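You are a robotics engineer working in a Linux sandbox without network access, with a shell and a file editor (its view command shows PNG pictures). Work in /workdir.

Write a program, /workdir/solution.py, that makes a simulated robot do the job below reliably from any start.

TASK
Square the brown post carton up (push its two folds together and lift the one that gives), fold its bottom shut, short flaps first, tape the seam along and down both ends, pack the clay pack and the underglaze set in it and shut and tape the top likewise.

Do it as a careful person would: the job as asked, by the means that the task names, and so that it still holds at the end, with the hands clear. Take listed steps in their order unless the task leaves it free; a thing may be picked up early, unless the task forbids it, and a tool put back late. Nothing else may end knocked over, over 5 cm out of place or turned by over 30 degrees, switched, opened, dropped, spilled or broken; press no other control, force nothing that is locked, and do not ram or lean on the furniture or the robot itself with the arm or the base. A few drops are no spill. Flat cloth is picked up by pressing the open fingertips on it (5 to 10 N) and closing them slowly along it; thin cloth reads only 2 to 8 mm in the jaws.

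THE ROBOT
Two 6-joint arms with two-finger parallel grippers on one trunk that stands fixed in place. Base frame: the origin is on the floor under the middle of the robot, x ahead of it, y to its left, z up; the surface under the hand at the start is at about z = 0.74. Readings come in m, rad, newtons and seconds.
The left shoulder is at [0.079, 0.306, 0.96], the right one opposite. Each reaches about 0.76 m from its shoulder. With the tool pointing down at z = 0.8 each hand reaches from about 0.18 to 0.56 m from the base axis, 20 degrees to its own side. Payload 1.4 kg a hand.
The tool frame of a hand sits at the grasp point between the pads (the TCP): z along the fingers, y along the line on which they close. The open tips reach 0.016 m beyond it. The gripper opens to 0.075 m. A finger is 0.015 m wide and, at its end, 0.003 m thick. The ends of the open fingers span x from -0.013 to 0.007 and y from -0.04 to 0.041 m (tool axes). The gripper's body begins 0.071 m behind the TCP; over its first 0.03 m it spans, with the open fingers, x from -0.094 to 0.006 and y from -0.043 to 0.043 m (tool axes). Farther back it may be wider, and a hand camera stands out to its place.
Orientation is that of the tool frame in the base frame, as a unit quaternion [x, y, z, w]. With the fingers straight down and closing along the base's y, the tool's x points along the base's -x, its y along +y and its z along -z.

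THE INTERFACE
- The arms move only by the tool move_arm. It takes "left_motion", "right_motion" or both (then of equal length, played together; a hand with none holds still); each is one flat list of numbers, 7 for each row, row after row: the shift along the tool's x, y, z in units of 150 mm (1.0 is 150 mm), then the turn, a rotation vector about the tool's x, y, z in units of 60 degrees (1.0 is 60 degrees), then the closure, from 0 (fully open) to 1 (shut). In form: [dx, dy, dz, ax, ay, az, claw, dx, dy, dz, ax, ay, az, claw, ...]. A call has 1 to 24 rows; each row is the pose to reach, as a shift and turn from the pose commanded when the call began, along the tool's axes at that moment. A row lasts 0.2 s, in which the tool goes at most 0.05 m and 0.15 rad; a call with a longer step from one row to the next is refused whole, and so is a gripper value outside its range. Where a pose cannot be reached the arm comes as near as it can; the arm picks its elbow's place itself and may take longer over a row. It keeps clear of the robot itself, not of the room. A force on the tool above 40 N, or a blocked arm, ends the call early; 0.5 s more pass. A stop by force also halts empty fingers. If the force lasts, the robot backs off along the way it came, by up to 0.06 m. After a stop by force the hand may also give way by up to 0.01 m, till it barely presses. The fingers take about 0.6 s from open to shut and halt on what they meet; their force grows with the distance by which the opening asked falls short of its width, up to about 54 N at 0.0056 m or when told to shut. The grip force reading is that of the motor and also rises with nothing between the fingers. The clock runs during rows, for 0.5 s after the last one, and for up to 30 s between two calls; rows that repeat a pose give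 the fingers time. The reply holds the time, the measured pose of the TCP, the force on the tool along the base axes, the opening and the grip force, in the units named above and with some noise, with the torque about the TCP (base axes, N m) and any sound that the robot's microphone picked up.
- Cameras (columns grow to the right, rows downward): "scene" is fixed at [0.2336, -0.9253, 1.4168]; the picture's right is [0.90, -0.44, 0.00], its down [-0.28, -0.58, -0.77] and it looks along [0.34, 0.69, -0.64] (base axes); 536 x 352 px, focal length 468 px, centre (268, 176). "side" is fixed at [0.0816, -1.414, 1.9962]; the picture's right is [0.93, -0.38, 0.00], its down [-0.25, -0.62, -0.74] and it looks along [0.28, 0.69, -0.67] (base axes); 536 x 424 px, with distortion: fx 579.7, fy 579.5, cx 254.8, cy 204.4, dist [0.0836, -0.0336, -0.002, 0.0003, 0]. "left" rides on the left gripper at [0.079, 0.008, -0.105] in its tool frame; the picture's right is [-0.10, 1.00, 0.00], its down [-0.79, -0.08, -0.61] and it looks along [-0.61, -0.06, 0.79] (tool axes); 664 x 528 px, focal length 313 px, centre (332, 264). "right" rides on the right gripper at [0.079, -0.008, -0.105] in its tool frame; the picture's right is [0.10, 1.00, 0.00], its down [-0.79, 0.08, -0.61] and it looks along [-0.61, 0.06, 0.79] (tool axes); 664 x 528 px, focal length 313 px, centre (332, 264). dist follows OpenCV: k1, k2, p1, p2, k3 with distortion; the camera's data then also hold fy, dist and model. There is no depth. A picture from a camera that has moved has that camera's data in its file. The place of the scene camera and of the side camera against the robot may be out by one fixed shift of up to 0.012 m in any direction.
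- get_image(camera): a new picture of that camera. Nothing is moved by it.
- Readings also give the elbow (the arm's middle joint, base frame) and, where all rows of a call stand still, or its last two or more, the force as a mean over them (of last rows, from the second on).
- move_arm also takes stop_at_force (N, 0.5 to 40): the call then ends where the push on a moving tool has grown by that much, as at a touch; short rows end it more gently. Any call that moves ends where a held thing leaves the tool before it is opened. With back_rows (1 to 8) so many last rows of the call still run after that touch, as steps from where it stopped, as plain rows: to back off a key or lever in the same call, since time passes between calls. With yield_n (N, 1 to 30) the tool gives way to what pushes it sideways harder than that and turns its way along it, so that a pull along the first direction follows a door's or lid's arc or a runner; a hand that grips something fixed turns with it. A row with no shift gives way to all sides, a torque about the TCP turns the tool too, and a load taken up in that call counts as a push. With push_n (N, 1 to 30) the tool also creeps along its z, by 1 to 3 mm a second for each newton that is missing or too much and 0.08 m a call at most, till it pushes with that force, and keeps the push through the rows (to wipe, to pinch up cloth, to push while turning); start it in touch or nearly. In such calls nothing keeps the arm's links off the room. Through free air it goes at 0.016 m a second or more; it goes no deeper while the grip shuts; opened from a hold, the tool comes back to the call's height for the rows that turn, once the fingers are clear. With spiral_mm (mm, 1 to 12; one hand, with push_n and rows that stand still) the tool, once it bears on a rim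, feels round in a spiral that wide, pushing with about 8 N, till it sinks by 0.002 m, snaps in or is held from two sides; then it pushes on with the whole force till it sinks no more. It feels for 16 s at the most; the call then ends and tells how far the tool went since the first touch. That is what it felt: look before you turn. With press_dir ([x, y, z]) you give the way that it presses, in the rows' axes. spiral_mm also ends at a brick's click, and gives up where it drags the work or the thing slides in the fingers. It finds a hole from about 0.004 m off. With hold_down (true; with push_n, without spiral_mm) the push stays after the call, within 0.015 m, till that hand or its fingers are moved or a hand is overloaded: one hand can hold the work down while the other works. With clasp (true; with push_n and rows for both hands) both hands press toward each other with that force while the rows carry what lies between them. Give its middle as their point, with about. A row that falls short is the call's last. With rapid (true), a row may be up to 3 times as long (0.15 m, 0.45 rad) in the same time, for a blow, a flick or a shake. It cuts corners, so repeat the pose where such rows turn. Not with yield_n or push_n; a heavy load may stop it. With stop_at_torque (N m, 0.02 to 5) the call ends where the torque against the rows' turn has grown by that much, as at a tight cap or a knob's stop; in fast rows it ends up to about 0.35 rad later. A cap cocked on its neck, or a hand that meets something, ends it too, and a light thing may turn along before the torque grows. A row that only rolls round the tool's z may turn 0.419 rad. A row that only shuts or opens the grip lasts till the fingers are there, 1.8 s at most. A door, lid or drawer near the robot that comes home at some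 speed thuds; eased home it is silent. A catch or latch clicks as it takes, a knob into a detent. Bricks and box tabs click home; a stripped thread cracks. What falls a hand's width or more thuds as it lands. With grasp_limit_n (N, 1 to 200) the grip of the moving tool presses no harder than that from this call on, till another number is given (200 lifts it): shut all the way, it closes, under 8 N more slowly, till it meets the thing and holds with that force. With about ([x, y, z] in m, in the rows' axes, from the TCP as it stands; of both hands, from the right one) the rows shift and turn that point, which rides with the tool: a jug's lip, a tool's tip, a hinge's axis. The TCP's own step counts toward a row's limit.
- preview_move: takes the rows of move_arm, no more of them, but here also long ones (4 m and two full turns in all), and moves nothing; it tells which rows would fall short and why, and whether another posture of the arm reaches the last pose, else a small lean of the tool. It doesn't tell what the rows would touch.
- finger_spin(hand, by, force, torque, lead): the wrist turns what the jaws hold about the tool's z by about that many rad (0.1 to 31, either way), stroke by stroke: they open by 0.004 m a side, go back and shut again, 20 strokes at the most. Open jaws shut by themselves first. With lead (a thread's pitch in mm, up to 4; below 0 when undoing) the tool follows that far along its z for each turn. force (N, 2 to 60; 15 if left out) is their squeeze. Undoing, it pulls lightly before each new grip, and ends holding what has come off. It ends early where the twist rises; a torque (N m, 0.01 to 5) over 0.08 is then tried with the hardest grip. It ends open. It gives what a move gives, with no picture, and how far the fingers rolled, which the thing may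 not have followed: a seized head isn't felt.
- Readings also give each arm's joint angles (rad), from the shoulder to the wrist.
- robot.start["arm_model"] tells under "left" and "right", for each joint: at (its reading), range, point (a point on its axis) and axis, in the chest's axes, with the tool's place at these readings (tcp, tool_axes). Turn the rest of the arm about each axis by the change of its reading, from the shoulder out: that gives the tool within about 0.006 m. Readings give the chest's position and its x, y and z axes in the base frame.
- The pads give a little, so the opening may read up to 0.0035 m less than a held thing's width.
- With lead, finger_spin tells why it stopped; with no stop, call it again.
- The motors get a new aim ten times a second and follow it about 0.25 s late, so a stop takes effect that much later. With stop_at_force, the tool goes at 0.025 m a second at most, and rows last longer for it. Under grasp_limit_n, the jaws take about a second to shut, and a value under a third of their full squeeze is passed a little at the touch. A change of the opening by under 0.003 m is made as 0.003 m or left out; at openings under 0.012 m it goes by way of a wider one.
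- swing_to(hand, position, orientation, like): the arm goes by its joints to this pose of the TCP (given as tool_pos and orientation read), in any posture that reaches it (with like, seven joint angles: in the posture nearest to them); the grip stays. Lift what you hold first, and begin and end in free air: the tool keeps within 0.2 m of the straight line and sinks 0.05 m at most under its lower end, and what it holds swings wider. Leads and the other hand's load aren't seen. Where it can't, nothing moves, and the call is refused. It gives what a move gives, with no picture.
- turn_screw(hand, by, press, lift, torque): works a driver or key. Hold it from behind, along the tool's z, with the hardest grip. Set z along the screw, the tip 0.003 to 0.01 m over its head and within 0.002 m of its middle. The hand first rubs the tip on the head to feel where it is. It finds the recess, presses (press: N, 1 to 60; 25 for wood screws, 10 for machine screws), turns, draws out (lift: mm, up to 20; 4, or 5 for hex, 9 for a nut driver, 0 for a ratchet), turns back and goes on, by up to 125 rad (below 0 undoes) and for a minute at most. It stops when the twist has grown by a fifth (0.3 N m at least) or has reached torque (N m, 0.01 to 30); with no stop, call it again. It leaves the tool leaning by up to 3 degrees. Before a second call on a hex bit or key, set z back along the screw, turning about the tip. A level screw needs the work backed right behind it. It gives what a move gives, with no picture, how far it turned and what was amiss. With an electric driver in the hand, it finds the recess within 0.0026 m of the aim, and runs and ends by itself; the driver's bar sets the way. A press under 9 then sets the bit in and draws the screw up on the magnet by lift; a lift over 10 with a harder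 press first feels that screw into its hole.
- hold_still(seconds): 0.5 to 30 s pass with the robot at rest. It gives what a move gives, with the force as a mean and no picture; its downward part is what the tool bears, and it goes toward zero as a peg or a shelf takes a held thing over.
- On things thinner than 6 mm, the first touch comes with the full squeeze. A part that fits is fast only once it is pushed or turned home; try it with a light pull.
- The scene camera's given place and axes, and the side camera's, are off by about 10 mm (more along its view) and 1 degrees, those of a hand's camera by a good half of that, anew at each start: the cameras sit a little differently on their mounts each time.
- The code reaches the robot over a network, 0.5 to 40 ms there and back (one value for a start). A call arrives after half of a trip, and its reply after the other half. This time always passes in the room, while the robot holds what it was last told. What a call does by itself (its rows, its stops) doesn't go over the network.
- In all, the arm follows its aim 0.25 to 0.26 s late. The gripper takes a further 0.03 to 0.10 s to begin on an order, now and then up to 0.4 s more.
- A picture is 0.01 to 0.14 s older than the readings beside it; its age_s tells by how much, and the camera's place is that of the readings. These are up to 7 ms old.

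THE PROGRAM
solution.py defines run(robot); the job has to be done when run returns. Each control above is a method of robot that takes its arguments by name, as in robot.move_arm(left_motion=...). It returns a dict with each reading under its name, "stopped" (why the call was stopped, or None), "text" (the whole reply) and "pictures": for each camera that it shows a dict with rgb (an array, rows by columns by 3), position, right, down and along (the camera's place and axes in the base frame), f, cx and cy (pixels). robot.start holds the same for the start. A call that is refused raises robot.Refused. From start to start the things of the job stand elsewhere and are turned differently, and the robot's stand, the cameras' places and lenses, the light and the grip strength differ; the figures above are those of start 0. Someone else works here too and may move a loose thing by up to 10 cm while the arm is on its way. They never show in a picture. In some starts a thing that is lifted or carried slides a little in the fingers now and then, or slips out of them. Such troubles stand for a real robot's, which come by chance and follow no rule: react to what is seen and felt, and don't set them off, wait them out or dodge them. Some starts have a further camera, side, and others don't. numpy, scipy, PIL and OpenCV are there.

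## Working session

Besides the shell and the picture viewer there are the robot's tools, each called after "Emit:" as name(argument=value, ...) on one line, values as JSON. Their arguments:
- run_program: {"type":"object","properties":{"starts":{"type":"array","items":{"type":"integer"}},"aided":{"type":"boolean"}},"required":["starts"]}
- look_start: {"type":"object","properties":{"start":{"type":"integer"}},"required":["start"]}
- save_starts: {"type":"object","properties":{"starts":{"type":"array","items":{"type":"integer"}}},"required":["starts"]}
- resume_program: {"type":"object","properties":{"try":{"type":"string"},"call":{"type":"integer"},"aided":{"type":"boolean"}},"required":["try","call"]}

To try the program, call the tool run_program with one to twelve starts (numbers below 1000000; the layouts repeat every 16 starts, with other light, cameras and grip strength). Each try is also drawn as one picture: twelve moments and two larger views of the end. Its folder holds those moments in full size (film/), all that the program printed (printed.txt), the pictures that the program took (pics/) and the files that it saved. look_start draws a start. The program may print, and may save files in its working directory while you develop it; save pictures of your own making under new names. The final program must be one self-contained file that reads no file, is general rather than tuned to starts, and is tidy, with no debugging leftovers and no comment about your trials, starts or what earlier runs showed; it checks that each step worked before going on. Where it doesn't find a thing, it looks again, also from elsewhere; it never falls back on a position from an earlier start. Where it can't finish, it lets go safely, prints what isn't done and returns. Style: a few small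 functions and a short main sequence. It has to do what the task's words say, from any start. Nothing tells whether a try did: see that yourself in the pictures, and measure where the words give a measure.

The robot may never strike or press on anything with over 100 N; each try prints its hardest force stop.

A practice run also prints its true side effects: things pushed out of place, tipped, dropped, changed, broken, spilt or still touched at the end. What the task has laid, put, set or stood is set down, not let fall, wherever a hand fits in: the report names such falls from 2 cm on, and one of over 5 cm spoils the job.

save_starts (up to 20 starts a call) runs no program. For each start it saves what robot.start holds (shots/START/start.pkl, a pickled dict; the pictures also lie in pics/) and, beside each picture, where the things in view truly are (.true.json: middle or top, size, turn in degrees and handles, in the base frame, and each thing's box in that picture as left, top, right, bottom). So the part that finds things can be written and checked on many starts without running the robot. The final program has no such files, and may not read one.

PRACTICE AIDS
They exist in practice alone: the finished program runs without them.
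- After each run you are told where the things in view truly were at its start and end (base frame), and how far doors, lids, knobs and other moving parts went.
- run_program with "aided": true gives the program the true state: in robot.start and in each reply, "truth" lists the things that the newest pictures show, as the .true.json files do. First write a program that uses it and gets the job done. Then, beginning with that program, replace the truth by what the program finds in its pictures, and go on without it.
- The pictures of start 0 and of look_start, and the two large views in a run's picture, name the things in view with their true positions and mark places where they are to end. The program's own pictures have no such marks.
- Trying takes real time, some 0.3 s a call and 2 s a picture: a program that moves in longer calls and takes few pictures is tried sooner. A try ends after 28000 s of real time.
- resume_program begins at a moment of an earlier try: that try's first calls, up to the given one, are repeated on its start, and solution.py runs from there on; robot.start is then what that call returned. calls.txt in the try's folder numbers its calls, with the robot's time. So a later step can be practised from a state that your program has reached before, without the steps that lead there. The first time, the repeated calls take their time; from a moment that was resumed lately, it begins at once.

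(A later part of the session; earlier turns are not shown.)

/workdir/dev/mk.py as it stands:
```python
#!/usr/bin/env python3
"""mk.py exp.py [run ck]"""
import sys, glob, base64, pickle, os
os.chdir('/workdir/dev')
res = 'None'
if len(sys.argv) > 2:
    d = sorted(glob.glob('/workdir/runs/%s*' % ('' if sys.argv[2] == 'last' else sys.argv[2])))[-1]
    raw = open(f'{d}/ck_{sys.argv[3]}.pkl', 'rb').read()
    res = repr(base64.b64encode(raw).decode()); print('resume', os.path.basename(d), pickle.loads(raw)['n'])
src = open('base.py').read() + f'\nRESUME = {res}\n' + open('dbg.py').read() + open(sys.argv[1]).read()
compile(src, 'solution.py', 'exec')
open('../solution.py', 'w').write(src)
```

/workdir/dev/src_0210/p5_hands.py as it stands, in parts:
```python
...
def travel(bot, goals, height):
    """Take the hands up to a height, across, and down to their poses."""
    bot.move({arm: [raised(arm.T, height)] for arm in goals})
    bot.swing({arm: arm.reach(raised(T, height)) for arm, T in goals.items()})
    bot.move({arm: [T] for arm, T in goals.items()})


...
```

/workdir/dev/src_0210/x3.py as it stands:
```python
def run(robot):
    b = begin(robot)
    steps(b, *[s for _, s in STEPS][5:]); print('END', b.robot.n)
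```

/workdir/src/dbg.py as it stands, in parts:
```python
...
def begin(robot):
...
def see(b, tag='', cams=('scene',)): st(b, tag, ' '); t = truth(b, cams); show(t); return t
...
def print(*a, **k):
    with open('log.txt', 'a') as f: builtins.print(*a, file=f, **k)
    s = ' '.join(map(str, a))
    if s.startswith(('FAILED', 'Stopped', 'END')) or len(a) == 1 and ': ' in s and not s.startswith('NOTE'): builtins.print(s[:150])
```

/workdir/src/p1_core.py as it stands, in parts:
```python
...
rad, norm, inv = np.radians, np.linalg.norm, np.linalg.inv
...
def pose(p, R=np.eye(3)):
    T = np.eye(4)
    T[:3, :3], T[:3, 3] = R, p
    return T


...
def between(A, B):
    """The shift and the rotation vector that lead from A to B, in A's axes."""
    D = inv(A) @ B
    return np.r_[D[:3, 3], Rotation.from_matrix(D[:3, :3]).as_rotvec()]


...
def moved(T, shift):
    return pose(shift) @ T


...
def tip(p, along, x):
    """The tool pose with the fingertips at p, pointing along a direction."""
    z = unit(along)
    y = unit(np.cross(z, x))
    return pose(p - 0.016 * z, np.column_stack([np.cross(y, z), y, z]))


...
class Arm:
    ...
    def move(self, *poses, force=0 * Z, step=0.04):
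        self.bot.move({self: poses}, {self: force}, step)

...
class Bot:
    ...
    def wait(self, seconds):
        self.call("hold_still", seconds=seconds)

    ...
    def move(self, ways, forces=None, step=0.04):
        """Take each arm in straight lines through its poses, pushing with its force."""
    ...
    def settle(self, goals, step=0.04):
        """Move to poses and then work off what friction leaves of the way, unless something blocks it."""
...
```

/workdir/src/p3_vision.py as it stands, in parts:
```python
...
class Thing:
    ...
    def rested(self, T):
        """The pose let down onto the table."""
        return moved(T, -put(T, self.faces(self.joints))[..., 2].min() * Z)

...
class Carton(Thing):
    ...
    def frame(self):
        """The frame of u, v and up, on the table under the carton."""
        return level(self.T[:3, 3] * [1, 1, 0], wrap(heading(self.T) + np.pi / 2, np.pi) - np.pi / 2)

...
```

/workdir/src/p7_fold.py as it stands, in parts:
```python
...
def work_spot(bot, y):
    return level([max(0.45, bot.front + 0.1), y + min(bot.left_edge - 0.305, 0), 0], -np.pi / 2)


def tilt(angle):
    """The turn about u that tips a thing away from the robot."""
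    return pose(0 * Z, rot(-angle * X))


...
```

```bash
cd /workdir/src; cat p2_cal.py dbg.py x3.py xa.py mk.py; cat ../dev/pb.sh ../dev/lg.sh
```

```text
# ---------------------------------------------------------------- cameras

HOME = rad([20, -1, 82, 78, 69, -20])
SURVEY = rad([[36, -26, 102, 70, 86, -41], [42, -26, 138, 29, 100, -39], [12, 22, 80, 72, 60, -89],
              [7, 32, 66, 70, 49, -2], [-4, 28, 97, 48, 34, 82], [-43, 5, 137, 50, 29, 43],
              [-41, 13, 73, 78, 72, -8], [-9, -17, 92, 80, 108, -77], [30, -7, 139, 41, 148, -97],
              [28, 36, 74, 76, 122, -70], [26, 5, 80, 76, 105, 0], [20, -1, 82, 78, 69, -20]])
FINGERS = np.array([(220, 212), (264, 212), (264, 420), (305, 420), (305, 368), (395, 362), (388, 195), (432, 195),
                    (478, 262), (570, 322), (622, 400), (550, 490), (550, 528), (130, 528), (130, 478), (55, 400),
                    (82, 348), (188, 262)])

GREY, WHITE = (0, 360, 0, 0.17, 0.55), (0, 360, 0, 0.2, 1.18)
CARD, RED = (18, 28, 0.32, 1, 0.08), (0, 14, 0.35, 1, 0.15)
GREEN, PURPLE = (118, 60, 0.14, 1, 0.08), (255, 48, 0.18, 1, 0.1)


class View:
    """A picture from a hand camera."""

    def __init__(self, arm):
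        picture = arm.bot.robot.get_image(camera=arm.name)["pictures"][arm.name]
        self.arm, self.read, self.rgb = arm, arm.read, picture["rgb"]
        self.C = arm.camera(arm.read)
        self.f, self.centre = picture["f"], np.array([picture["cx"], picture["cy"]]) - 0.5
        free = cv2.fillPoly(np.ones(self.rgb.shape[:2], np.uint8), [FINGERS if arm.claw == 0 else cv2.convexHull(FINGERS)], 0)
        self.free = free[:, ::-arm.side].copy()
        r, g, b = np.log(cv2.GaussianBlur(self.rgb.astype(np.float32), (0, 0), 0.7) + 25).transpose(2, 0, 1)
        self.tone = np.dstack([r - b, 2 * g - r - b, 0.2 * (r + g + b)])

    def project(self, points):
        p = (points - self.C[:3, 3]) @ self.C[:3, :3]
        return p[..., :2] / np.maximum(p[..., 2:], 0.01) * self.f + self.centre

    def mask(self, colour):
        """Where the picture has a colour, given by its hue and saturation against the table's grey."""
        balanced = cv2.blur(self.rgb, (3, 3)) / self.arm.grey
        hue, strength, light = cv2.split(cv2.cvtColor(balanced.astype(np.float32), cv2.COLOR_RGB2HSV))
        first, span, weakest, strongest, darkest = colour
        found = ((hue - first) % 360 <= span) & (strength >= weakest) & (strength <= strongest) & (light > darkest)
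        return cv2.medianBlur(found.astype(np.uint8), 3)


def features(view):
    """Rays and descriptors of the picture's features."""
    points, looks = cv2.SIFT_create(1500, contrastThreshold=0.03).detectAndCompute(view.rgb, view.free)
    xy = (np.array([p.pt for p in points]) - 0.25 - view.centre) / view.f
    return np.c_[xy, np.ones(len(xy))], np.sqrt(looks / looks.sum(1, keepdims=True))


def matches(views):
    """Rows of the numbers of two views from one camera, and of two rays that show the same point."""
    found, rows = [features(view) for view in views], [np.zeros((0, 8))]
    for a, b in combinations(range(len(views)), 2):
        if views[a].arm is views[b].arm:
            unlike = 1 - found[a][1] @ found[b][1].T
            best, second = np.partition(unlike, 1)[:, :2].T
            clear = best < 0.6 * second
            p, q = found[a][0][clear], found[b][0][unlike.argmin(1)[clear]]
            if len(p) >= 15:
                _, agree = cv2.findEssentialMat(p[:, :2], q[:, :2], np.eye(3), cv2.USAC_MAGSAC, 0.999, 0.003)
                if agree is not None and agree.sum() >= 15:
                    k = np.flatnonzero(agree)[::agree.sum() // 50 + 1]
                    rows.append(np.c_[np.tile([a, b], (len(k), 1)), unit(p[k]), unit(q[k])])
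    return np.vstack(rows)


def solve(misses, x, weights, widths, tight=np.ones_like):
    """Least squares that keeps x small and heeds a miss the less the farther it lies beyond each step's width."""
    y = misses(x)
    J = np.array([(misses(x + 1e-4 * e) - y) / 1e-4 for e in np.eye(len(x))]).T
    for width in widths:
        r, k = misses(x), tight(x)
        w = weights / (1 + (r / width)**2)
        x = x - np.linalg.solve(J.T @ (w[:, None] * J) + np.diag(k), J.T @ (w * r) + k * x)
    return x


class Calibration:
    """The arms' errors, fitted so that rays to the same point meet and that things lie flat on the table."""
    SPREAD = np.repeat([0.012, 0.02, 0.02, 0.07, 0.07, 0.07, 0.004, 0.006, 0.005, 0.01], [1] * 6 + [3] * 4)
    PLAY, SLIDE = np.repeat([0.0005, 0.0018], 3), np.array([0.02, 0.02, 0, 0, 0, 0.1])

    def __init__(self, bot, views):
        self.bot, self.views, self.pairs, self.x = bot, views, matches(views), np.zeros(36 + 6 * len(views))
        for width, self.loose in (20, 5), (6, 5), (2, 5), (1, 3), (0.5, 1.5), (0.5, 0.7):
            self.x = solve(self.gaps, self.x, 0.5 / width**2, [width] * 5, self.tight)
        if (abs(self.gaps(self.x)) < 1).sum() < max(300, 0.6 * len(self.pairs)):
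            raise Trouble("the pictures do not agree with the arms' readings")

    def tight(self, x):
        """How firmly each part of x is held to zero. A view that strays far from the readings is let go."""
        k, plays = np.ones_like(x), slice(36, len(self.x))
        k[plays] = np.repeat(1 / (self.loose**2 + 0.7 * (x[plays].reshape(-1, 6)**2).mean(1)), 6)
        return k

    def gaps(self, x):
        """Place arms and cameras by x; give by how many pixels the rays miss each other."""
        for arm, errors in zip(self.bot.arms, x[:36].reshape(2, 18)):
            arm.set_errors(errors * self.SPREAD)
        for view, play in zip(self.views, x[36:].reshape(-1, 6)):
            view.C = view.arm.camera(view.read) @ screw(play * self.PLAY)
        A, B = np.array([view.C for view in self.views])[self.pairs[:, :2].T.astype(int)]
        p, q = (A[:, :3, :3] @ self.pairs[:, 2:5, None])[..., 0], (B[:, :3, :3] @ self.pairs[:, 5:, None])[..., 0]
        m, n = np.cross((A - B)[:, :3, 3], p), np.cross((A - B)[:, :3, 3], q)
        return (m * q).sum(1) / np.sqrt((m * m + n * n).sum(1)) * self.views[0].f

    def refine(self, things, marks, width):
        """Take in the marks of things, and slide the things over the table to match."""
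        def poses(x):
            return {thing: thing.changed(np.r_[slide * self.SLIDE, 0 * thing.joints])[0]
                    for thing, slide in zip(things, x[len(self.x):].reshape(-1, 6))}

        def misses(x):
            gaps, T = self.gaps(x[:len(self.x)]), poses(x)
            return np.concatenate([gaps, *(mark.misses(T[mark.thing], mark.thing.joints) for mark in marks)])

        weights = np.concatenate([np.full(len(self.pairs), 2.0), *(0.1 * mark.weights for mark in marks)])
        widths = [np.where(np.arange(len(weights)) < len(self.pairs), 0.5, width)] * 4
        x = solve(misses, np.r_[self.x, np.zeros(6 * len(things))], weights, widths, self.tight)
        misses(x)
        for thing, T in poses(x).items():
            thing.T = T
        self.x = x[:len(self.x)]


def survey(bot, turn):
    """Look at the table from many postures, all turned a little about the shoulders."""
    views = []
    for arm in bot.arms:
        arm.set_errors(np.zeros(18))
    for q in SURVEY:
        bot.swing({arm: q + [turn, 0, 0, 0, 0, 0] for arm in bot.arms})
        views += [View(arm) for arm in bot.arms]
    return views


# ======== dev layer
import sys, os, pickle, base64, time, zlib
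np.set_printoptions(precision=4, suppress=True, linewidth=200)
class Proxy:
    def __init__(s, robot, n): s._r, s.n, s.start, s.Refused, s.t, s.last = robot, n, robot.start, robot.Refused, 0, robot.start
    def __getattr__(s, k):
        f = getattr(s._r, k)
        def g(*a, **kw):
            s.n += 1
            r = f(*a, **kw); s.t = r.get('time', s.t); s.seen = r
            if k != 'get_image': s.last = r
            for l in r.get('text', '').split('\n'):
                if k != 'get_image' and 'heard: rip' not in l and not l.startswith(('time', 'stops so', 'left_', 'right_', 'chest', 'left joints', 'right joints')): print('NOTE', s.n, l[:200])
            return r
        return g
def begin(robot):
    if RESUME is None: return Bot(Proxy(robot, 0))
    d = pickle.loads(zlib.decompress(base64.b64decode(RESUME))); b = Bot.__new__(Bot); b.robot = Proxy(robot, d['n']); b.heard_snap = False; b.__dict__.update(d['bot'])
    b.arms = b.left, b.right = Arm.__new__(Arm), Arm.__new__(Arm); b.things = []
    for c, v in d['things']:
        t = globals()[c]; t = t.__new__(t); t.__dict__.update(v); t.views = []; t.__dict__.setdefault('home', t.T); b.things.append(t)
    b.carton, b.gun, *b.packs = b.things
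    for a, s in zip(b.arms, d['arms']): a.__dict__.update(s); a.bot = b; a.shoulder = np.array([0.06, -0.3 * a.side, 0.96]); a.__dict__.setdefault('offset', (a.chain(MID_POSTURE)[0] - a.chain(MID_POSTURE + a.zero)[0])[:3, 3]); a.holds = None if s['holds'] is None else b.things[s['holds']]
    return b
def ck(b, name):
    b.things = [b.carton, b.gun, *b.packs]
    plain = {k: v for k, v in b.__dict__.items() if k not in ('robot', 'arms', 'left', 'right', 'things', 'carton', 'gun', 'packs')}
    arms = [dict({k: v for k, v in a.__dict__.items() if k != 'bot'}, holds=None if a.holds is None else b.things.index(a.holds)) for a in b.arms]
    if os.path.exists(f'ck_{name}.pkl'): name += f'_{b.robot.n}'
    open(f'ck_{name}.pkl', 'wb').write(zlib.compress(pickle.dumps(dict(n=b.robot.n, bot=plain, things=[(type(t).__name__, {k: v for k, v in t.__dict__.items() if k != 'views'}) for t in b.things], arms=arms))))
    print('CK', name, b.robot.n, 't', round(b.robot.t))
def tr(r): return {t['name'].replace('brown post carton ', ''): t for t in r.get('truth', [])}
def truth(b, cams=('scene',)):
    out = {}
    for c in cams: out.update(tr(b.robot.get_image(camera=c)))
    return out
def show(t, tag=''):
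    s = str(tag) + ' '
    for n, v in sorted(t.items(), key=lambda k: k[0].split()[::-1]):
        if 'now' in v and ('flap' in n and abs(v['now']) > 3 or n == 'left wall'): s += ''.join(w[0] for w in n.split())[:2] + '=%.0f ' % v['now']
    for n in ('brown post carton',):
        if n in t: v = t[n]; s += f"| {v['centre']} y{v['yaw']:.0f} t{v['tilt']} "
    g = t.get('red tape gun')
    print(s, *([g['centre'], g['yaw'], g.get('tilt')] if g and GUNLOG else []))
GUNLOG = False
def st(b, tag='', end='\n'):
    r = b.robot.last
    print(tag, *[f"{a.name[0].upper()} {(put(a.T, TIPS) * 1000).round().astype(int)} F{np.array(r[a.name + '_contact_force']).round().astype(int)}" for a in b.arms], end=end)
_reach = Arm.reach
LEAN = {}
def _logreach(s, T):
    q = _reach(s, T)
    if s.margin(T) < 0:
        d = between(T @ pose(TIPS), s.place(q) @ pose(TIPS)); k = (s.name, getattr(s.bot.robot, 'n', 0))
        LEAN[k] = max(LEAN.get(k, (0,)), (round(float(np.degrees(norm(d[3:]))), 1), round(float(norm(d[:3]) * 1000), 1), T[:3, 3].round(2).tolist(), np.degrees(s.angles(T)).round().tolist()))
    return q
Arm.reach = _logreach
_send = Bot.send
def _logsend(s, orders, **kw):
    for k, v in LEAN.items():
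        if v[0] > float(os.environ.get("LEANMIN", 8)) and v[2][2] < 0.2 or v[1] > 4: print('LEAN', k, v)
    LEAN.clear(); return _send(s, orders, **kw)
Bot.send = _logsend
_short = Arm.short_of
def _logshort(s, T):
    d = _short(s, T)
    if d > 0.006 and sys._getframe(1).f_code.co_name != 'settle': print('SHORT', s.name, s.bot.robot.n, ((put(T, TIPS) - put(s.T, TIPS)) * 1000).round(), 'F', np.round(s.bot.robot.last[s.name + '_contact_force']), np.degrees(s.q).round(), np.degrees(s.sent - s.order(s.q)).round(1))
    return d
Arm.short_of = _logshort
def dumpviews(views, name, extra=None):
    pickle.dump(([dict(hand=v.arm.name, read=v.read, png=cv2.imencode('.png', v.rgb)[1], C=v.C, f=v.f, centre=v.centre) for v in views], extra), open(name + '.pkl', 'wb'))
VIEWS = []
_vinit = View.__init__
def _loginit(s, arm):
    _vinit(s, arm); s.truth = tr(getattr(arm.bot.robot, 'seen', {})); TRUTH.update(s.truth); s.n = getattr(arm.bot.robot, 'n', 0); VIEWS.append(s)
View.__init__ = _loginit
TRUTH = {}
NAMES = {'carton': 'brown post carton', 'tape gun': 'red tape gun'}
_fit = Thing.fit
FITS = []; QUIET = False; SEARCH = False
_find = find
def find(thing, views, *a):
    global QUIET
    QUIET = True; n = len(FITS)
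    try: _find(thing, views, *a)
    finally: QUIET = False; del FITS[n + (len(views) < 20):]
    t = {}
    for v in views: t.update(v.truth)
    g = t.get(NAMES.get(thing.name, thing.name), {})
    print('found', len(views), thing.name, (thing.T[:3, 3] * 1000).round(), 'y', np.degrees(heading(thing.T)).round(), 'up', thing.T[2, :3].round(2), 'true', g.get('centre'), g.get('yaw'), g.get('tilt'))
def _f(s, views, *a, **k):
    before = (s.T.copy(), s.joints.copy()); r = _fit(s, views, *a, **k); t = {}
    for v in views: t.update(v.truth)
    g = t.get(NAMES.get(s.name, s.name), {}); p = put(s.T, -0.0765 * Z) if s.name == 'carton' else s.T[:3, 3]
    if QUIET: FITS.append((s.name, [v.n for v in views], before, (s.T, s.joints), a, t))
    elif r or not SEARCH:
        print(f"fit {views[-1].n} {s.name[:6]} {int(r)} f{s.filled:.2f} s{s.sharp:.2f} {(s.T[:3, 3] * 1000).round().astype(int)} y{np.degrees(heading(s.T)):.0f}", *(['err', ((p + 0.74 * Z - g['centre']) * 1000).round().astype(int), 'y', g['yaw']] if g else []), np.degrees(s.joints).round().astype(int) if len(s.joints) else '')
        if s.name == 'carton': show(t, '    true')
        FITS.append((s.name, [v.n for v in views], before, (s.T, s.joints), a, t))
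    return r
Thing.fit = _f
def dump():
    keep = {n for f in FITS for n in f[1]}
    pickle.dump(({v.n: dict(hand=v.arm.name, read=v.read, png=cv2.imencode('.png', v.rgb)[1], C=v.C, f=v.f, centre=v.centre, grey=getattr(v.arm, 'grey', None), free=cv2.imencode('.png', v.free)[1], truth=v.truth) for v in VIEWS if v.n in keep or hasattr(v, 'keep')}, FITS), open('views.pkl', 'wb'))
def steps(b, *fs):
    try:
        for f in fs:
            f(b); ck(b, f.__name__ + '2' * int(f in (shut_flaps, tape_seam) and b.carton.T[2, 1] > 0))
    except Trouble as e: print('FAILED', f.__name__, e)
    finally: dump()
def see(b, tag='', cams=('scene',)): st(b, tag, ' '); t = truth(b, cams); show(t); return t
DEV = False
def rep(b, tag):
    g = b.gun; P = b.right.T @ inv(g.hand); t = truth(b) if '-0.008' in tag else {}; r = b.robot.last; c = t.get('red tape gun', {}).get('centre')
    print(tag, 'roller', (put(inv(b.carton.lid) @ P, g.ROLLER) * 1000).round().astype(int), 'F', np.round(r['right_contact_force']), 'L', (put(b.left.T, TIPS) * 1000).round().astype(int), np.round(r['left_contact_force']).astype(int), 'gun err', ((P[:3, 3] + 0.74 * Z - c) * 1000).round() if c else None, end=' '); show(t)
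import builtins
def print(*a, **k):
    with open('log.txt', 'a') as f: builtins.print(*a, file=f, **k)
    s = ' '.join(map(str, a))
    if s.startswith(('FAILED', 'Stopped', 'END')) or len(a) == 1 and ': ' in s and not s.startswith('NOTE'): builtins.print(s[:150])
def run(robot):
    b = begin(robot); steps(b, turn_over)
def run(robot):
    b = begin(robot); steps(b, *[s for _, s in STEPS][FIRST:])
    with suppress(Trouble): b.swing({arm: HOME for arm in b.arms})
    print('END', b.robot.n, round(b.robot.t))
FIRST = 0
#!/usr/bin/env python3
"""mk.py [exp.py [run ck]]: no argument builds the final program"""
import zlib, sys, glob, base64, pickle, os
os.chdir('/workdir/src')
src = ''.join(open(f).read() for f in sorted(glob.glob('p[0-9]_*.py')))
if len(sys.argv) > 1:
    res = 'None'
    if len(sys.argv) > 2:
        d = sorted(glob.glob('/workdir/runs/%s*' % ('' if sys.argv[2] == 'last' else sys.argv[2])))[-1]
        raw = open(f'{d}/ck_{sys.argv[3]}.pkl', 'rb').read()
        res = repr(base64.b64encode(raw).decode()); print('resume', os.path.basename(d), pickle.loads(zlib.decompress(raw))['n'])
    src += f'\nRESUME = {res}\n' + open('dbg.py').read() + open(sys.argv[1]).read()
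compile(src, 'solution.py', 'exec')
open('../solution.py', 'w').write(src)
#!/bin/bash
for r in "$@"; do echo "== $r"; /workdir/dev/lg.sh $r 150 | grep -v "heard: \(rip\|snap\)" | grep -E "^(NOTE|SHORT|FAILED|END|looking|moving|packing|laying|taping|standing|folding|sliding|turning|squar)"; done
#!/bin/bash
cat /workdir/runs/$1*/log.txt | sed 's/bb=90 fb=90 lb=90 rb=90//; s/bt=90 ft=90 lt=90 rt=90//; s/  */ /g; s/gun err/g/; s/roller//; s/\[ /[/g; s/; the commanded pose.*//' | cut -c1-${2:-130}
```

```bash
cd /workdir; ls runs | tail -15; dev/lg.sh 088_start9 | tail -30
```

```text
083_start12
083_start13
083_start15
083_start3
083_start9
084_start3
085_start3
086_start18
086_start21
086_start27
086_start3
086_start30
086_start9
087_start9
088_start9
clasp L [413 111 125] F[0 11 1] R [389 -116 127] F[-2 -10 3] lw=91 | [0.526, -0.015, 0.867] y84 t90 
turned L [480 93 163] F[0 9 0] R [478 -134 160] F[-2 -8 1] lw=91 | [0.406, -0.012, 0.776] y90 t34 
lowered L [484 92 148] F[-2 7 4] R [489 -133 154] F[0 -6 4] lw=91 | [0.405, -0.02, 0.772] y91 t37 
NOTE 415 heard: thud, thud, thud
fit 419 carton 0 f0.12 s0.10 [479 -20 78] y90 err [30 -57 690] y 110.0 [91 90 90 90 90 0 0 0 0]
 true | [0.449, 0.037, 0.052] y110 t90 
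fit 419 carton 0 f0.03 s0.16 [447 -7 127] y84 err [74 -52 815] y 110.0 [91 90 90 90 90 0 0 0 0]
 true | [0.449, 0.037, 0.052] y110 t90 
fit 422 carton 0 f0.03 s0.10 [479 -20 78] y90 err [30 -57 690] y 110.0 [91 90 90 90 90 0 0 0 0]
 true | [0.449, 0.037, 0.052] y110 t90 
fit 422 carton 0 f0.03 s0.14 [447 -7 127] y84 err [74 -52 815] y 110.0 [91 90 90 90 90 0 0 0 0]
 true | [0.449, 0.037, 0.052] y110 t90 
fit 425 carton 0 f0.02 s0.12 [479 -20 78] y90 err [30 -57 690] y 110.0 [91 90 90 90 90 0 0 0 0]
 true | [0.449, 0.037, 0.052] y110 t90 
fit 425 carton 0 f0.02 s0.11 [447 -7 127] y84 err [74 -52 815] y 110.0 [91 90 90 90 90 0 0 0 0]
 true | [0.449, 0.037, 0.052] y110 t90 
FAILED turn_over the carton was not found
```

```bash
cd /workdir; ls runs/088_start9 runs/088_start9/pics runs/088_start9/film | head -60; dev/lg.sh 087_start9 | head -40; cat src/off.py | head -40
```

```text
runs/088_start9:
calls.txt
film
film.png
log.txt
pics
printed.txt
solution.py
views.pkl

runs/088_start9/film:
00_639s.png
01_639s.png
02_651s.png
03_651s.png
04_659s.png
05_659s.png
06_661s.png
07_661s.png
08_697s.png
09_697s.png
10_700s.png
11_700s.png

runs/088_start9/pics:
445_right.json
445_right.png
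452_scene.json
452_scene.png
455_scene.json
455_scene.png
457_scene.json
457_scene.png
462_left.json
462_left.png
463_right.json
463_right.png
465_left.json
465_left.png
466_right.json
466_right.png
468_left.json
468_left.png
469_right.json
469_right.png
471_left.json
471_left.png
472_right.json
472_right.png
475_left.json
475_left.png
476_right.json
476_right.png
478_left.json
478_left.png
479_right.json
479_right.png
clasp L [415 111 124] F[0 9 0] R [389 -115 129] F[-1 -9 1] lw=91 | [0.526, -0.016, 0.868] y83 t90 
0 [414. 110. 139.] [1. 2. -4.] [-0. -1. -1.] F[3. 8. -4.] [391. -115. 139.] [-5. -0. 1.] [1. 1. 0.] F[-0. -9. -2.] [0.525, -0.018,
1 [419. 106. 158.] [7. 1. -6.] [-0. -2. -1.] F[2. 9. -4.] [401. -119. 158.] [-7. 1. 3.] [0. 2. 0.] F[-2. -8. -2.] None None None
2 [425. 103. 173.] [4. 2. -5.] [-0. -1. -0.] F[0. 9. -4.] [413. -123. 173.] [-3. -0. 0.] [0. 1. -0.] F[-2. -8. -1.] None None None
3 [433. 99. 183.] [4. 2. -7.] [-0. -1. -0.] F[0. 8. -3.] [426. -127. 183.] [-1. 0. 0.] [0. 1. 0.] F[-2. -6. -0.] None None None
4 [442. 95. 188.] [1. 1. -6.] [-0. -1. -0.] F[-1. 9. -2.] [440. -131. 188.] [-2. -0. 0.] [0. 0. 0.] F[-3. -8. 0.] None None None
5 [450. 93. 188.] [0. 1. -4.] [-0. -0. 0.] F[-3. 9. -0.] [450. -133. 188.] [-1. 0. 0.] [-0. -0. -0.] F[-2. -6. -0.] None None None
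6 [457. 93. 182.] [1. 0. -4.] [-0. -0. -0.] F[0. 11. -0.] [457. -133. 182.] [-0. -0. 1.] [-0. -0. -0.] F[-2. -8. 0.] None None Non
7 [464. 93. 171.] [0. 0. -4.] [0. -0. -0.] F[-3. 9. 0.] [464. -133. 171.] [1. -1. -0.] [-0. -0. -0.] F[-2. -8. 0.] None None None
8 [471. 93. 155.] [0. -0. -4.] [0. -1. -0.] F[-3. 6. 1.] [471. -133. 155.] [0. 1. 1.] [0. -0. 1.] F[-4. -6. 1.] [0.479, -0.008, 0.
9 [479. 93. 135.] [3. -1. 4.] [0. 0. 1.] F[1. 8. -0.] [479. -133. 135.] [7. 1. 23.] [-1. 4. -2.] F[-4. -5. 6.] [0.483, -0.019, 0.7
turned L [482 92 139] F[1 8 0] R [486 -132 158] F[-4 -5 6] lw=91 | [0.483, -0.019, 0.745] y91 t3 
"""offline helpers"""
import glob, pickle, sys, time, os
import numpy as np
exec(''.join(open(f).read() for f in sorted(glob.glob('/workdir/src/p[0-9]_*.py'))))
np.set_printoptions(precision=4, suppress=True, linewidth=200)
class Fake:
    def __init__(s, start): s.start = start
    def get_image(s, camera): return s.reply
def fakebot(start=None):
    return Bot(Fake(start or pickle.load(open('/workdir/shots/4/start.pkl', 'rb'))))
def loadviews(b, path, keepC=True):
    L, extra = pickle.load(open(path, 'rb')); out = []
    for d in L:
        r = dict(b.robot.start); r[d['hand'] + '_joint angles'] = np.insert(d['read'], 2, 0)
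        r['pictures'] = {d['hand']: dict(rgb=cv2.imdecode(d['png'], 1), f=d['f'], cx=d['centre'][0] + .5, cy=d['centre'][1] + .5)}
        b.robot.reply = r; getattr(b, d['hand']).read = d['read']; v = View(getattr(b, d['hand'])); out.append(v)
        if keepC: v.C = d['C']
    return out
def save(ims, cols=3, sc=1.0):
    ims = [cv2.resize(i, None, fx=sc, fy=sc, interpolation=cv2.INTER_AREA if sc < 1 else cv2.INTER_CUBIC) for i in ims]
    h = max(i.shape[0] for i in ims); w = max(i.shape[1] for i in ims); cols = min(cols, len(ims))
    out = np.zeros((h * ((len(ims) + cols - 1) // cols), w * cols, 3), np.uint8)
    for k, i in enumerate(ims): out[k // cols * h:k // cols * h + i.shape[0], k % cols * w:k % cols * w + i.shape[1]] = i
    cv2.imwrite('/workdir/v/a.png', out[:, :, ::-1]); print(out.shape)
def loadcal(path):
    start, T = pickle.load(open(path + '/survey.pkl', 'rb'))[1]
    b = fakebot(start); V = loadviews(b, path + '/survey.pkl'); Cs, E = pickle.load(open(path + '/cal.pk', 'rb'))
    for v, C in zip(V, Cs): v.C = C
    for a, e in zip(b.arms, E): a.zero, a.base, a.skew = e
    return b, V, T
def draw(v, *things):
    im = v.rgb.copy()
    for t in things:
        E = put(t.T, t.edges(t.joints)); F = put(t.T, t.faces(t.joints))
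        P = np.vstack([np.linspace(a, b, int(norm(b - a) / 0.004) + 2) for a, b in E])
        for u in v.project(P[~hidden(P, F, v.C[:3, 3])]):
            if (u > 0).all() and (u < [663, 527]).all(): im[int(u[1] + .5), int(u[0] + .5)] = (0, 255, 255)
    return im
def desc(t): return f"{t.name[:6]} {(t.T[:3, 3] * 1000).round(1)} yaw {np.degrees(heading(t.T)):.1f} z-axis {np.degrees(t.T[:2, 2]).round(2)} {np.degrees(t.joints).round().astype(int) if len(t.joints) else ''}"
def things(b):
```

```bash
cd /workdir; for r in runs/08[3-6]_start*; do echo == $r; grep -E "^(clasp|turned|lowered)" $r/log.txt | sed 's/bb=90 fb=90 lb=90 rb=90//; s/  */ /g' | cut -c1-150; done
```

```text
== runs/083_start10
clasp L [411 106 126] F[ 1 10 1] R [ 387 -122 128] F[ -1 -11 0] lw=90 | [0.524, -0.023, 0.867] y83 t90 
turned L [478 94 143] F[-2 6 2] R [ 478 -133 145] F[-4 -7 3] lw=90 | [0.477, -0.02, 0.743] y90 t1 
== runs/083_start12
clasp L [419 114 126] F[ 2 10 1] R [ 382 -111 127] F[ -2 -11 -1] lw=91 | [0.531, -0.011, 0.867] y81 t90 
turned L [478 93 142] F[-2 8 1] R [ 478 -132 149] F[-4 -8 5] lw=91 | [0.46, -0.012, 0.752] y90 t11 
== runs/083_start13
clasp L [409 104 128] F[ 1 10 0] R [ 384 -122 127] F[ 0 -9 0] bb=89 fb=90 lb=90 rb=90 lw=90 | [0.524, -0.023, 0.867] y84 t90 
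turned L [481 90 166] F[-3 5 4] R [ 483 -130 166] F[-4 -6 6] bb=89 fb=90 lb=90 rb=90 lw=90 | [0.487, -0.021, 0.747] y89 t6 
== runs/083_start15
clasp L [409 104 128] F[ 1 10 2] R [ 386 -124 126] F[ 0 -11 -2] lw=91 
turned L [479 80 180] F[-3 0 8] R [ 479 -122 162] F[-4 -2 6] lw=91 | [0.47, 0.003, 0.746] y89 t5 
== runs/083_start3
== runs/083_start9
== runs/084_start3
== runs/085_start3
== runs/086_start18
clasp L [414 67 127] F[-1 11 1] R [ 388 -160 127] F[ -2 -12 3] lw=90 | [0.527, -0.062, 0.866] y83 t90 
turned L [480 54 166] F[1 8 3] R [ 486 -157 174] F[-3 -4 9] lw=90 | [0.467, -0.045, 0.762] y91 t11 
== runs/086_start21
clasp L [409 105 126] F[-1 11 2] R [ 385 -123 128] F[ 0 -11 -1] lw=91 | [0.523, -0.02, 0.867] y84 t90 
turned L [480 86 171] F[-2 5 6] R [ 476 -128 145] F[-2 -5 3] lw=91 | [0.476, -0.012, 0.743] y89 t2 
== runs/086_start27
clasp L [418 66 126] F[ 0 11 1] R [ 393 -162 127] F[ 0 -10 0] lw=89 | [0.528, -0.062, 0.866] y84 t90 
turned L [476 49 158] F[0 4 3] R [ 487 -155 181] F[ 0 -3 10] lw=89 | [0.47, -0.069, 0.748] y92 t7 
== runs/086_start3
== runs/086_start30
clasp L [424 109 126] F[ 0 10 2] R [ 384 -119 127] F[ -2 -11 -1] lw=91 | [0.526, -0.024, 0.868] y80 t90 
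turned L [480 94 157] F[-1 7 4] R [ 479 -134 147] F[-4 -6 2] lw=91 | [0.418, -0.016, 0.765] y90 t28 
== runs/086_start9
clasp L [413 111 126] F[ 0 10 1] R [ 388 -116 128] F[-1 -9 1] lw=91 
turned L [483 92 149] F[-3 8 3] R [ 483 -134 148] F[ 0 -10 2] lw=91 | [0.416, -0.02, 0.767] y90 t30 
```

```bash
cd /workdir; python3 -c "
import cv2,numpy as np
ims=[cv2.imread(f'runs/088_start9/pics/{n}_scene.png') for n in (452,455,457)]
ims=[cv2.resize(i[20:260,40:360],None,fx=1.6,fy=1.6,interpolation=cv2.INTER_CUBIC) for i in ims]
cv2.imwrite('v/a.png',np.hstack(ims))"; cat runs/088_start9/pics/452_scene.json | head -c 400; ls runs/088_start9/pics/*true* 2>/dev/null
```

```text
{"position": [0.0475, 0.4321, 1.6611], "right": [-0.81, -0.5865, 0.0], "down": [-0.4729, 0.6531, -0.5914], "along": [0.3468, -0.479, -0.8064], "f": 340.2, "cx": 268.0, "cy": 176.0, "age_s": 0.03}
```

View /workdir/v/a.png

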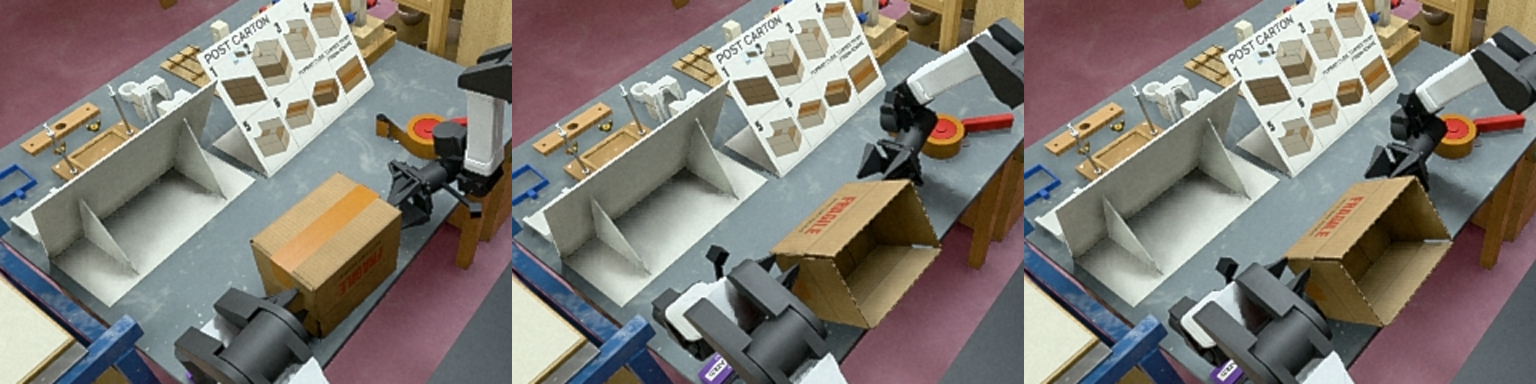

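```bash
cd /workdir/src; cat > x4.py <<'EOF'
def run(robot):
    bot = begin(robot); carton = bot.carton; splay = rad(17)
    upright = pose(0 * Z, (inv(carton.frame) @ carton.T)[:3, :3])
    grip = inv(upright) @ pose(-0.045 * Y) @ tilt(rad(15))
    def hand(arm, T, gap=0.113, rock=0):
        return T @ grip @ tip(arm.side * gap * X, [-arm.side * np.cos(splay), np.sin(splay), np.sin(rad(rock))], -Y)
    T = carton.rested(carton.T); first = True
    for claw, f in (0.3, 8), (0.1, 15):
        for rock in 0, -2, 2, -4, 4:
            squeeze = {arm: -f * arm.side * carton.frame[:3, 0] for arm in bot.arms}
            bot.left.claw = bot.right.claw = claw
            if first: travel(bot, {arm: hand(arm, T, 0.16) for arm in bot.arms}, 0.26); first = False
            bot.settle({arm: hand(arm, T, 0.122, rock) for arm in bot.arms}, step=0.015)
            bot.move({arm: [hand(arm, T, rock=rock)] for arm in bot.arms}, squeeze, step=0.005)
            bot.move({arm: [hand(arm, moved(T, 0.025 * Z), rock=rock)] for arm in bot.arms}, squeeze, step=0.008)
            print(claw, f, rock, *[np.degrees(between(hand(arm, T), arm.T)[3:]).round(1) for arm in bot.arms], end=' '); see(bot)
            bot.move({arm: [hand(arm, T, rock=rock)] for arm in bot.arms}, squeeze, step=0.005)
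            bot.move({arm: [hand(arm, T, 0.125, rock)] for arm in bot.arms}, step=0.004)
    see(bot)
EOF
python3 mk.py x4.py 086_start9 tape_seam
```

```text
resume 086_start9 401
```

Emit:
resume_program(try="086_start9", call=401, aided=true)

```text
start 9: the program ran to its end; ended at 748 s after 88 calls; force stops 0; side effects: none; picture: runs/089_start9/film.png
truly, at the start (base frame, m): brown post carton middle [0.483, -0.185, 0.742], turned -93.0 degrees; clay pack middle [0.453, 0.053, 0.757], turned -46.0 degrees; brown post carton inside top [0.439, -0.183, 0.818], turned -93.0 degrees; underglaze set middle [0.576, 0.015, 0.758], turned 119.0 degrees; brown post carton front bottom flap middle [0.395, -0.181, 0.742], turned to 0.0 degrees (shut 90.0, open 0.0); brown post carton left bottom flap middle [0.4, -0.146, 0.748], turned to 0.0 degrees (shut 90.0, open 0.0); brown post carton back bottom flap middle [0.387, -0.33, 0.751], turned to 0.0 degrees (shut 90.0, open 0.0); brown post carton right bottom flap middle [0.39, -0.366, 0.744], turned to -0.0 degrees (shut 90.0, open 0.0); brown post carton left wall middle [0.485, -0.15, 0.748], turned to 2.0 degrees (shut 90.0, open 0.0); brown post carton back wall middle [0.476, -0.335, 0.751], turned to 178.0 degrees (shut 90.0, open 0.0); brown post carton right wall middle [0.474, -0.37, 0.744], turned to 2.0 degrees (shut 90.0, open 0.0); brown post carton left top flap middle [0.57, -0.154, 0.748], turned to 0.0 degrees (shut 90.0, open 0.0); brown post carton front top flap middle [0.572, -0.189, 0.742], turned to 0.0 degrees (shut 90.0, open 0.0); brown post carton back top flap middle [0.565, -0.339, 0.751], turned to 0.0 degrees (shut 90.0, open 0.0); brown post carton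 right top flap middle [0.559, -0.374, 0.744], turned to -0.0 degrees (shut 90.0, open 0.0)
truly, at the end (base frame, m): brown post carton middle [0.547, 0.0, 0.866], turned 112.0 degrees; clay pack middle [0.403, 0.25, 0.757], turned -90.0 degrees; brown post carton inside top [0.476, -0.028, 0.911], turned 112.0 degrees; brown post carton right wall middle [0.434, 0.074, 0.866], turned to 90.6 degrees (shut 90.0, open 0.0); brown post carton back wall middle [0.405, -0.059, 0.866], turned to 89.4 degrees (shut 90.0, open 0.0); brown post carton right top flap middle [0.434, 0.075, 0.782], turned to -0.0 degrees (shut 90.0, open 0.0); brown post carton right bottom flap middle [0.449, 0.039, 0.913], turned to 89.9 degrees (shut 90.0, open 0.0); brown post carton back top flap middle [0.404, -0.059, 0.778], turned to -0.9 degrees (shut 90.0, open 0.0); brown post carton back bottom flap middle [0.44, -0.044, 0.917], turned to 90.0 degrees (shut 90.0, open 0.0); brown post carton left wall middle [0.518, -0.133, 0.866], turned to 90.6 degrees (shut 90.0, open 0.0); brown post carton left bottom flap middle [0.503, -0.098, 0.913], turned to 89.9 degrees (shut 90.0, open 0.0); brown post carton left top flap middle [0.518, -0.133, 0.782], turned to 0.0 degrees (shut 90.0, open 0.0); brown post carton front bottom flap middle [0.512, -0.014, 0.917], turned to 90.2 degrees (shut 90.0, open 0.0); brown post carton front top flap middle [0.546, 0.0, 0.778], turned to 1.1 degrees (shut 90.0, open 0.0); red tape gun middle [0.485, -0.488, 0.769], turned 45.0 degrees
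truly, parts that move: brown post carton front bottom flap turns from 90 (shut) to 0 (open) degrees: 0 at the start, 0 to 90.3 on the way, 90.2 at the end; brown post carton left bottom flap turns from 90 (shut) to 0 (open) degrees: 0 at the start, 0 to 90 on the way, 89.9 at the end; brown post carton back bottom flap turns from 90 (shut) to 0 (open) degrees: 0 at the start, 0 to 90.3 on the way, 90 at the end; brown post carton right bottom flap turns from 90 (shut) to 0 (open) degrees: -0 at the start, -0 to 90 on the way, 89.9 at the end; brown post carton left wall turns from 90 (shut) to 0 (open) degrees: 2 at the start, 2 to 90.6 on the way, 90.6 at the end; brown post carton back wall turns from 90 (shut) to 0 (open) degrees: 178 at the start, 89.4 to 178 on the way, 89.4 at the end; brown post carton right wall turns from 90 (shut) to 0 (open) degrees: 2 at the start, 2 to 90.6 on the way, 90.6 at the end; brown post carton left top flap turns from 90 (shut) to 0 (open) degrees: 0 at the start, 0 to 0 on the way, 0 at the end
```

```bash
cd /workdir; dev/lg.sh 089_start9 160
```

```text
0.3 8 0 [-0.2 -0.1 -1.1] [0.1 -0.3 0. ] L [412 111 147] F[2 10 -5] R [392 -117 152] F[0 -11 -2] lw=91 | [0.529, -0.016, 0.892] y84 t90 
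0.3 8 -2 [-2.1 0. -0.9] [2.1 -0.4 0.2] L [412 112 150] F[3 10 -2] R [391 -117 150] F[0 -11 -2] lw=91 | [0.526, -0.014, 0.865] y84 t78 
0.3 8 2 [1.7 0.2 -0.7] [0.1 -0.4 0.6] L [411 111 149] F[1 9 -2] R [391 -118 150] F[0 -11 -2] lw=91 | [0.538, -0.016, 0.871] y85 t83 
0.3 8 -4 [-3.9 0.3 0. ] [4.4 -0.5 0.2] L [411 112 151] F[1 11 -1] R [392 -118 151] F[1 -11 -3] lw=91 | [0.532, -0.009, 0.865] y87 t80 
0.3 8 4 [2.9 0.8 -1.3] [-0. -0.6 1.1] L [410 111 149] F[1 10 -3] R [394 -117 151] F[0 -9 -3] lw=91 | [0.542, -0.008, 0.885] y88 t88 
0.1 15 0 [-0.4 0.6 -2.3] [0.3 0. 1.7] L [409 110 149] F[1 16 -2] R [391 -115 151] F[-1 -16 0] lw=91 | [0.542, -0.003, 0.876] y89 t84 
0.1 15 -2 [-1.7 2.6 -2. ] [2.3 -1.3 0.9] L [403 110 150] F[0 14 -3] R [395 -117 150] F[0 -15 -2] lw=91 | [0.548, 0.007, 0.886] y94 t88 
0.1 15 2 [0.7 5. -1.3] [0.9 4.6 -0.4] L [393 83 149] F[0 0 0] R [378 -93 153] F[0 1 -2] lw=91 | [0.548, -0.005, 0.866] y108 t90 
0.1 15 -4 [-5.1 5.3 0.1] [4.9 4.3 -2.1] L [392 83 150] F[2 -1 -2] R [376 -93 153] F[1 0 -3] lw=91 | [0.547, 0.0, 0.866] y112 t90 
0.1 15 4 [1.9 5.1 -1.7] [0.8 4.5 0.1] L [394 83 149] F[0 0 -1] R [377 -94 154] F[1 1 -1] lw=91 | [0.547, 0.0, 0.866] y112 t90 
 L [416 122 127] F[0 -1 0] R [387 -128 124] F[-1 0 1] lw=91 | [0.547, 0.0, 0.866] y112 t90 
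```

```bash
cd /workdir/src; cat > x4.py <<'EOF'
def run(robot):
    bot = begin(robot); carton = bot.carton; spot = moved(work_spot(bot, -0.02), 0.025 * X)
    def hands(F, v, up, gap=0.113, roll=0):
        return {arm: F @ pose([0, v, up]) @ tilt(rad(roll)) @ tip(arm.side * gap * X, [-arm.side, 0.3, -0.3], -Z) for arm in bot.arms}
    def go(F, *a, step=0.008, **k):
        bot.move({arm: [T] for arm, T in hands(F, *a, **k).items()}, {arm: -7 * arm.side * F[:3, 0] for arm in bot.arms}, step=step)
    F = carton.frame
    bot.left.claw = bot.right.claw = 1.0
    travel(bot, hands(F, -0.052, 0.122, 0.16), 0.26)
    bot.settle(hands(F, -0.052, 0.122, 0.122), step=0.015)
    go(F, -0.052, 0.122, step=0.005); see(bot, 'clasp')
    go(F, -0.052, 0.15); see(bot, '150')
    go(F, -0.052, 0.17); see(bot, '170')
    go(spot, -0.07, 0.195); see(bot, '195')
    bot.wait(2); see(bot, 'wait')
    for roll in 15, 30, 0, -15:
        go(spot, -0.07, 0.195, roll=roll); bot.wait(1); see(bot, f'roll {roll}')
    go(spot, -0.04, 0.17); see(bot, 'arc')
    go(spot, -0.015, 0.145); see(bot, 'arc')
    go(spot, 0, 0.127); see(bot, 'down')
    bot.move({arm: [T] for arm, T in hands(spot, 0, 0.127, 0.125).items()}, step=0.004); see(bot, 'free')
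EOF
python3 mk.py x4.py 086_start9 tape_seam
```

```text
resume 086_start9 401
```

Emit:
resume_program(try="086_start9", call=401, aided=true)

```text
start 9: the program ran to its end; ended at 680 s after 37 calls; force stops 0; side effects: post carton back is still touched; picture: runs/090_start9/film.png
truly, at the start (base frame, m): brown post carton middle [0.483, -0.185, 0.742], turned -93.0 degrees; clay pack middle [0.453, 0.053, 0.757], turned -46.0 degrees; brown post carton inside top [0.439, -0.183, 0.818], turned -93.0 degrees; underglaze set middle [0.576, 0.015, 0.758], turned 119.0 degrees; brown post carton front bottom flap middle [0.395, -0.181, 0.742], turned to 0.0 degrees (shut 90.0, open 0.0); brown post carton left bottom flap middle [0.4, -0.146, 0.748], turned to 0.0 degrees (shut 90.0, open 0.0); brown post carton back bottom flap middle [0.387, -0.33, 0.751], turned to 0.0 degrees (shut 90.0, open 0.0); brown post carton right bottom flap middle [0.39, -0.366, 0.744], turned to -0.0 degrees (shut 90.0, open 0.0); brown post carton left wall middle [0.485, -0.15, 0.748], turned to 2.0 degrees (shut 90.0, open 0.0); brown post carton back wall middle [0.476, -0.335, 0.751], turned to 178.0 degrees (shut 90.0, open 0.0); brown post carton right wall middle [0.474, -0.37, 0.744], turned to 2.0 degrees (shut 90.0, open 0.0); brown post carton left top flap middle [0.57, -0.154, 0.748], turned to 0.0 degrees (shut 90.0, open 0.0); brown post carton front top flap middle [0.572, -0.189, 0.742], turned to 0.0 degrees (shut 90.0, open 0.0); brown post carton back top flap middle [0.565, -0.339, 0.751], turned to 0.0 degrees (shut 90.0, open 0.0); brown post carton right top flap middle [0.559, -0.374, 0.744], turned to -0.0 degrees (shut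 90.0, open 0.0)
truly, at the end (base frame, m): brown post carton middle [0.45, -0.029, 0.742], turned 90.0 degrees; clay pack middle [0.403, 0.25, 0.757], turned -90.0 degrees; underglaze set middle [0.502, 0.251, 0.758], turned 91.0 degrees; brown post carton right wall middle [0.449, 0.082, 0.819], turned to 90.6 degrees (shut 90.0, open 0.0); brown post carton right bottom flap middle [0.496, 0.044, 0.818], turned to 90.0 degrees (shut 90.0, open 0.0); brown post carton left wall middle [0.45, -0.142, 0.819], turned to 90.6 degrees (shut 90.0, open 0.0); brown post carton left bottom flap middle [0.497, -0.104, 0.819], turned to 90.0 degrees (shut 90.0, open 0.0); brown post carton back wall middle [0.45, -0.031, 0.896], turned to 89.4 degrees (shut 90.0, open 0.0); brown post carton right top flap middle [0.364, 0.081, 0.819], turned to -0.0 degrees (shut 90.0, open 0.0); brown post carton back bottom flap middle [0.5, -0.031, 0.857], turned to 90.2 degrees (shut 90.0, open 0.0); brown post carton left top flap middle [0.366, -0.143, 0.819], turned to -0.0 degrees (shut 90.0, open 0.0); brown post carton back top flap middle [0.361, -0.032, 0.896], turned to 0.2 degrees (shut 90.0, open 0.0); brown post carton front bottom flap middle [0.5, -0.029, 0.78], turned to 90.3 degrees (shut 90.0, open 0.0); brown post carton front top flap middle [0.361, -0.03, 0.743], turned to 1.1 degrees (shut 90.0, open 0.0); red tape gun middle [0.485, -0.488, 0.769], turned 45.0 degrees; mould leaflet middle [0.861, 0.085, 0.873], turned 90.0 degrees
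truly, parts that move: brown post carton front bottom flap turns from 90 (shut) to 0 (open) degrees: 0 at the start, 0 to 90.3 on the way, 90.3 at the end; brown post carton left bottom flap turns from 90 (shut) to 0 (open) degrees: 0 at the start, 0 to 90 on the way, 90 at the end; brown post carton back bottom flap turns from 90 (shut) to 0 (open) degrees: 0 at the start, 0 to 90.3 on the way, 90.2 at the end; brown post carton right bottom flap turns from 90 (shut) to 0 (open) degrees: -0 at the start, -0 to 90 on the way, 90 at the end; brown post carton left wall turns from 90 (shut) to 0 (open) degrees: 2 at the start, 2 to 90.6 on the way, 90.6 at the end; brown post carton back wall turns from 90 (shut) to 0 (open) degrees: 178 at the start, 89.4 to 178 on the way, 89.4 at the end; brown post carton right wall turns from 90 (shut) to 0 (open) degrees: 2 at the start, 2 to 90.6 on the way, 90.6 at the end; brown post carton left top flap turns from 90 (shut) to 0 (open) degrees: 0 at the start, 0 to 0 on the way, -0 at the end
```

```bash
cd /workdir; dev/lg.sh 090_start9 160
```

```text
clasp L [407 112 124] F[2 8 0] R [383 -115 122] F[-1 -10 0] lw=91 | [0.529, -0.015, 0.866] y83 t90 
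150 L [407 112 149] F[1 8 -2] R [383 -115 147] F[-3 -9 -2] lw=91 | [0.526, -0.016, 0.865] y83 t78 
170 L [409 112 170] F[1 9 0] R [383 -115 168] F[0 -7 -3] lw=91 | [0.516, -0.015, 0.855] y83 t64 
195 L [410 94 194] F[2 8 -1] R [408 -135 189] F[-3 -7 -1] lw=91 | [0.447, -0.011, 0.801] y89 t16 
wait L [410 94 194] F[1 8 0] R [408 -135 189] F[-2 -7 -1] lw=91 | [0.446, -0.011, 0.801] y89 t16 
roll 15 L [399 77 204] F[-1 0 0] R [398 -117 203] F[-1 0 0] lw=91 | [0.45, -0.03, 0.742] y90 t0 
roll 30 L [399 76 204] F[-2 -1 0] R [400 -114 207] F[-2 2 0] lw=91 | [0.45, -0.03, 0.742] y90 t0 
roll 0 L [396 76 203] F[1 0 0] R [395 -115 204] F[2 0 0] lw=91 | [0.45, -0.03, 0.742] y90 t0 
roll -15 L [393 75 201] F[0 0 1] R [393 -115 200] F[0 0 0] lw=91 | [0.45, -0.03, 0.742] y90 t0 
arc L [424 72 179] F[-3 -1 0] R [423 -113 178] F[-3 1 0] lw=91 | [0.45, -0.03, 0.742] y90 t0 
arc L [453 68 165] F[-2 0 4] R [453 -110 164] F[-3 1 4] lw=91 | [0.45, -0.03, 0.742] y90 t0 
down L [473 64 164] F[-2 1 5] R [473 -105 164] F[0 0 6] lw=91 | [0.449, -0.029, 0.742] y90 t0 
free L [477 105 124] F[-2 0 0] R [486 -134 162] F[0 2 7] lw=91 | [0.45, -0.029, 0.742] y90 t0 
```

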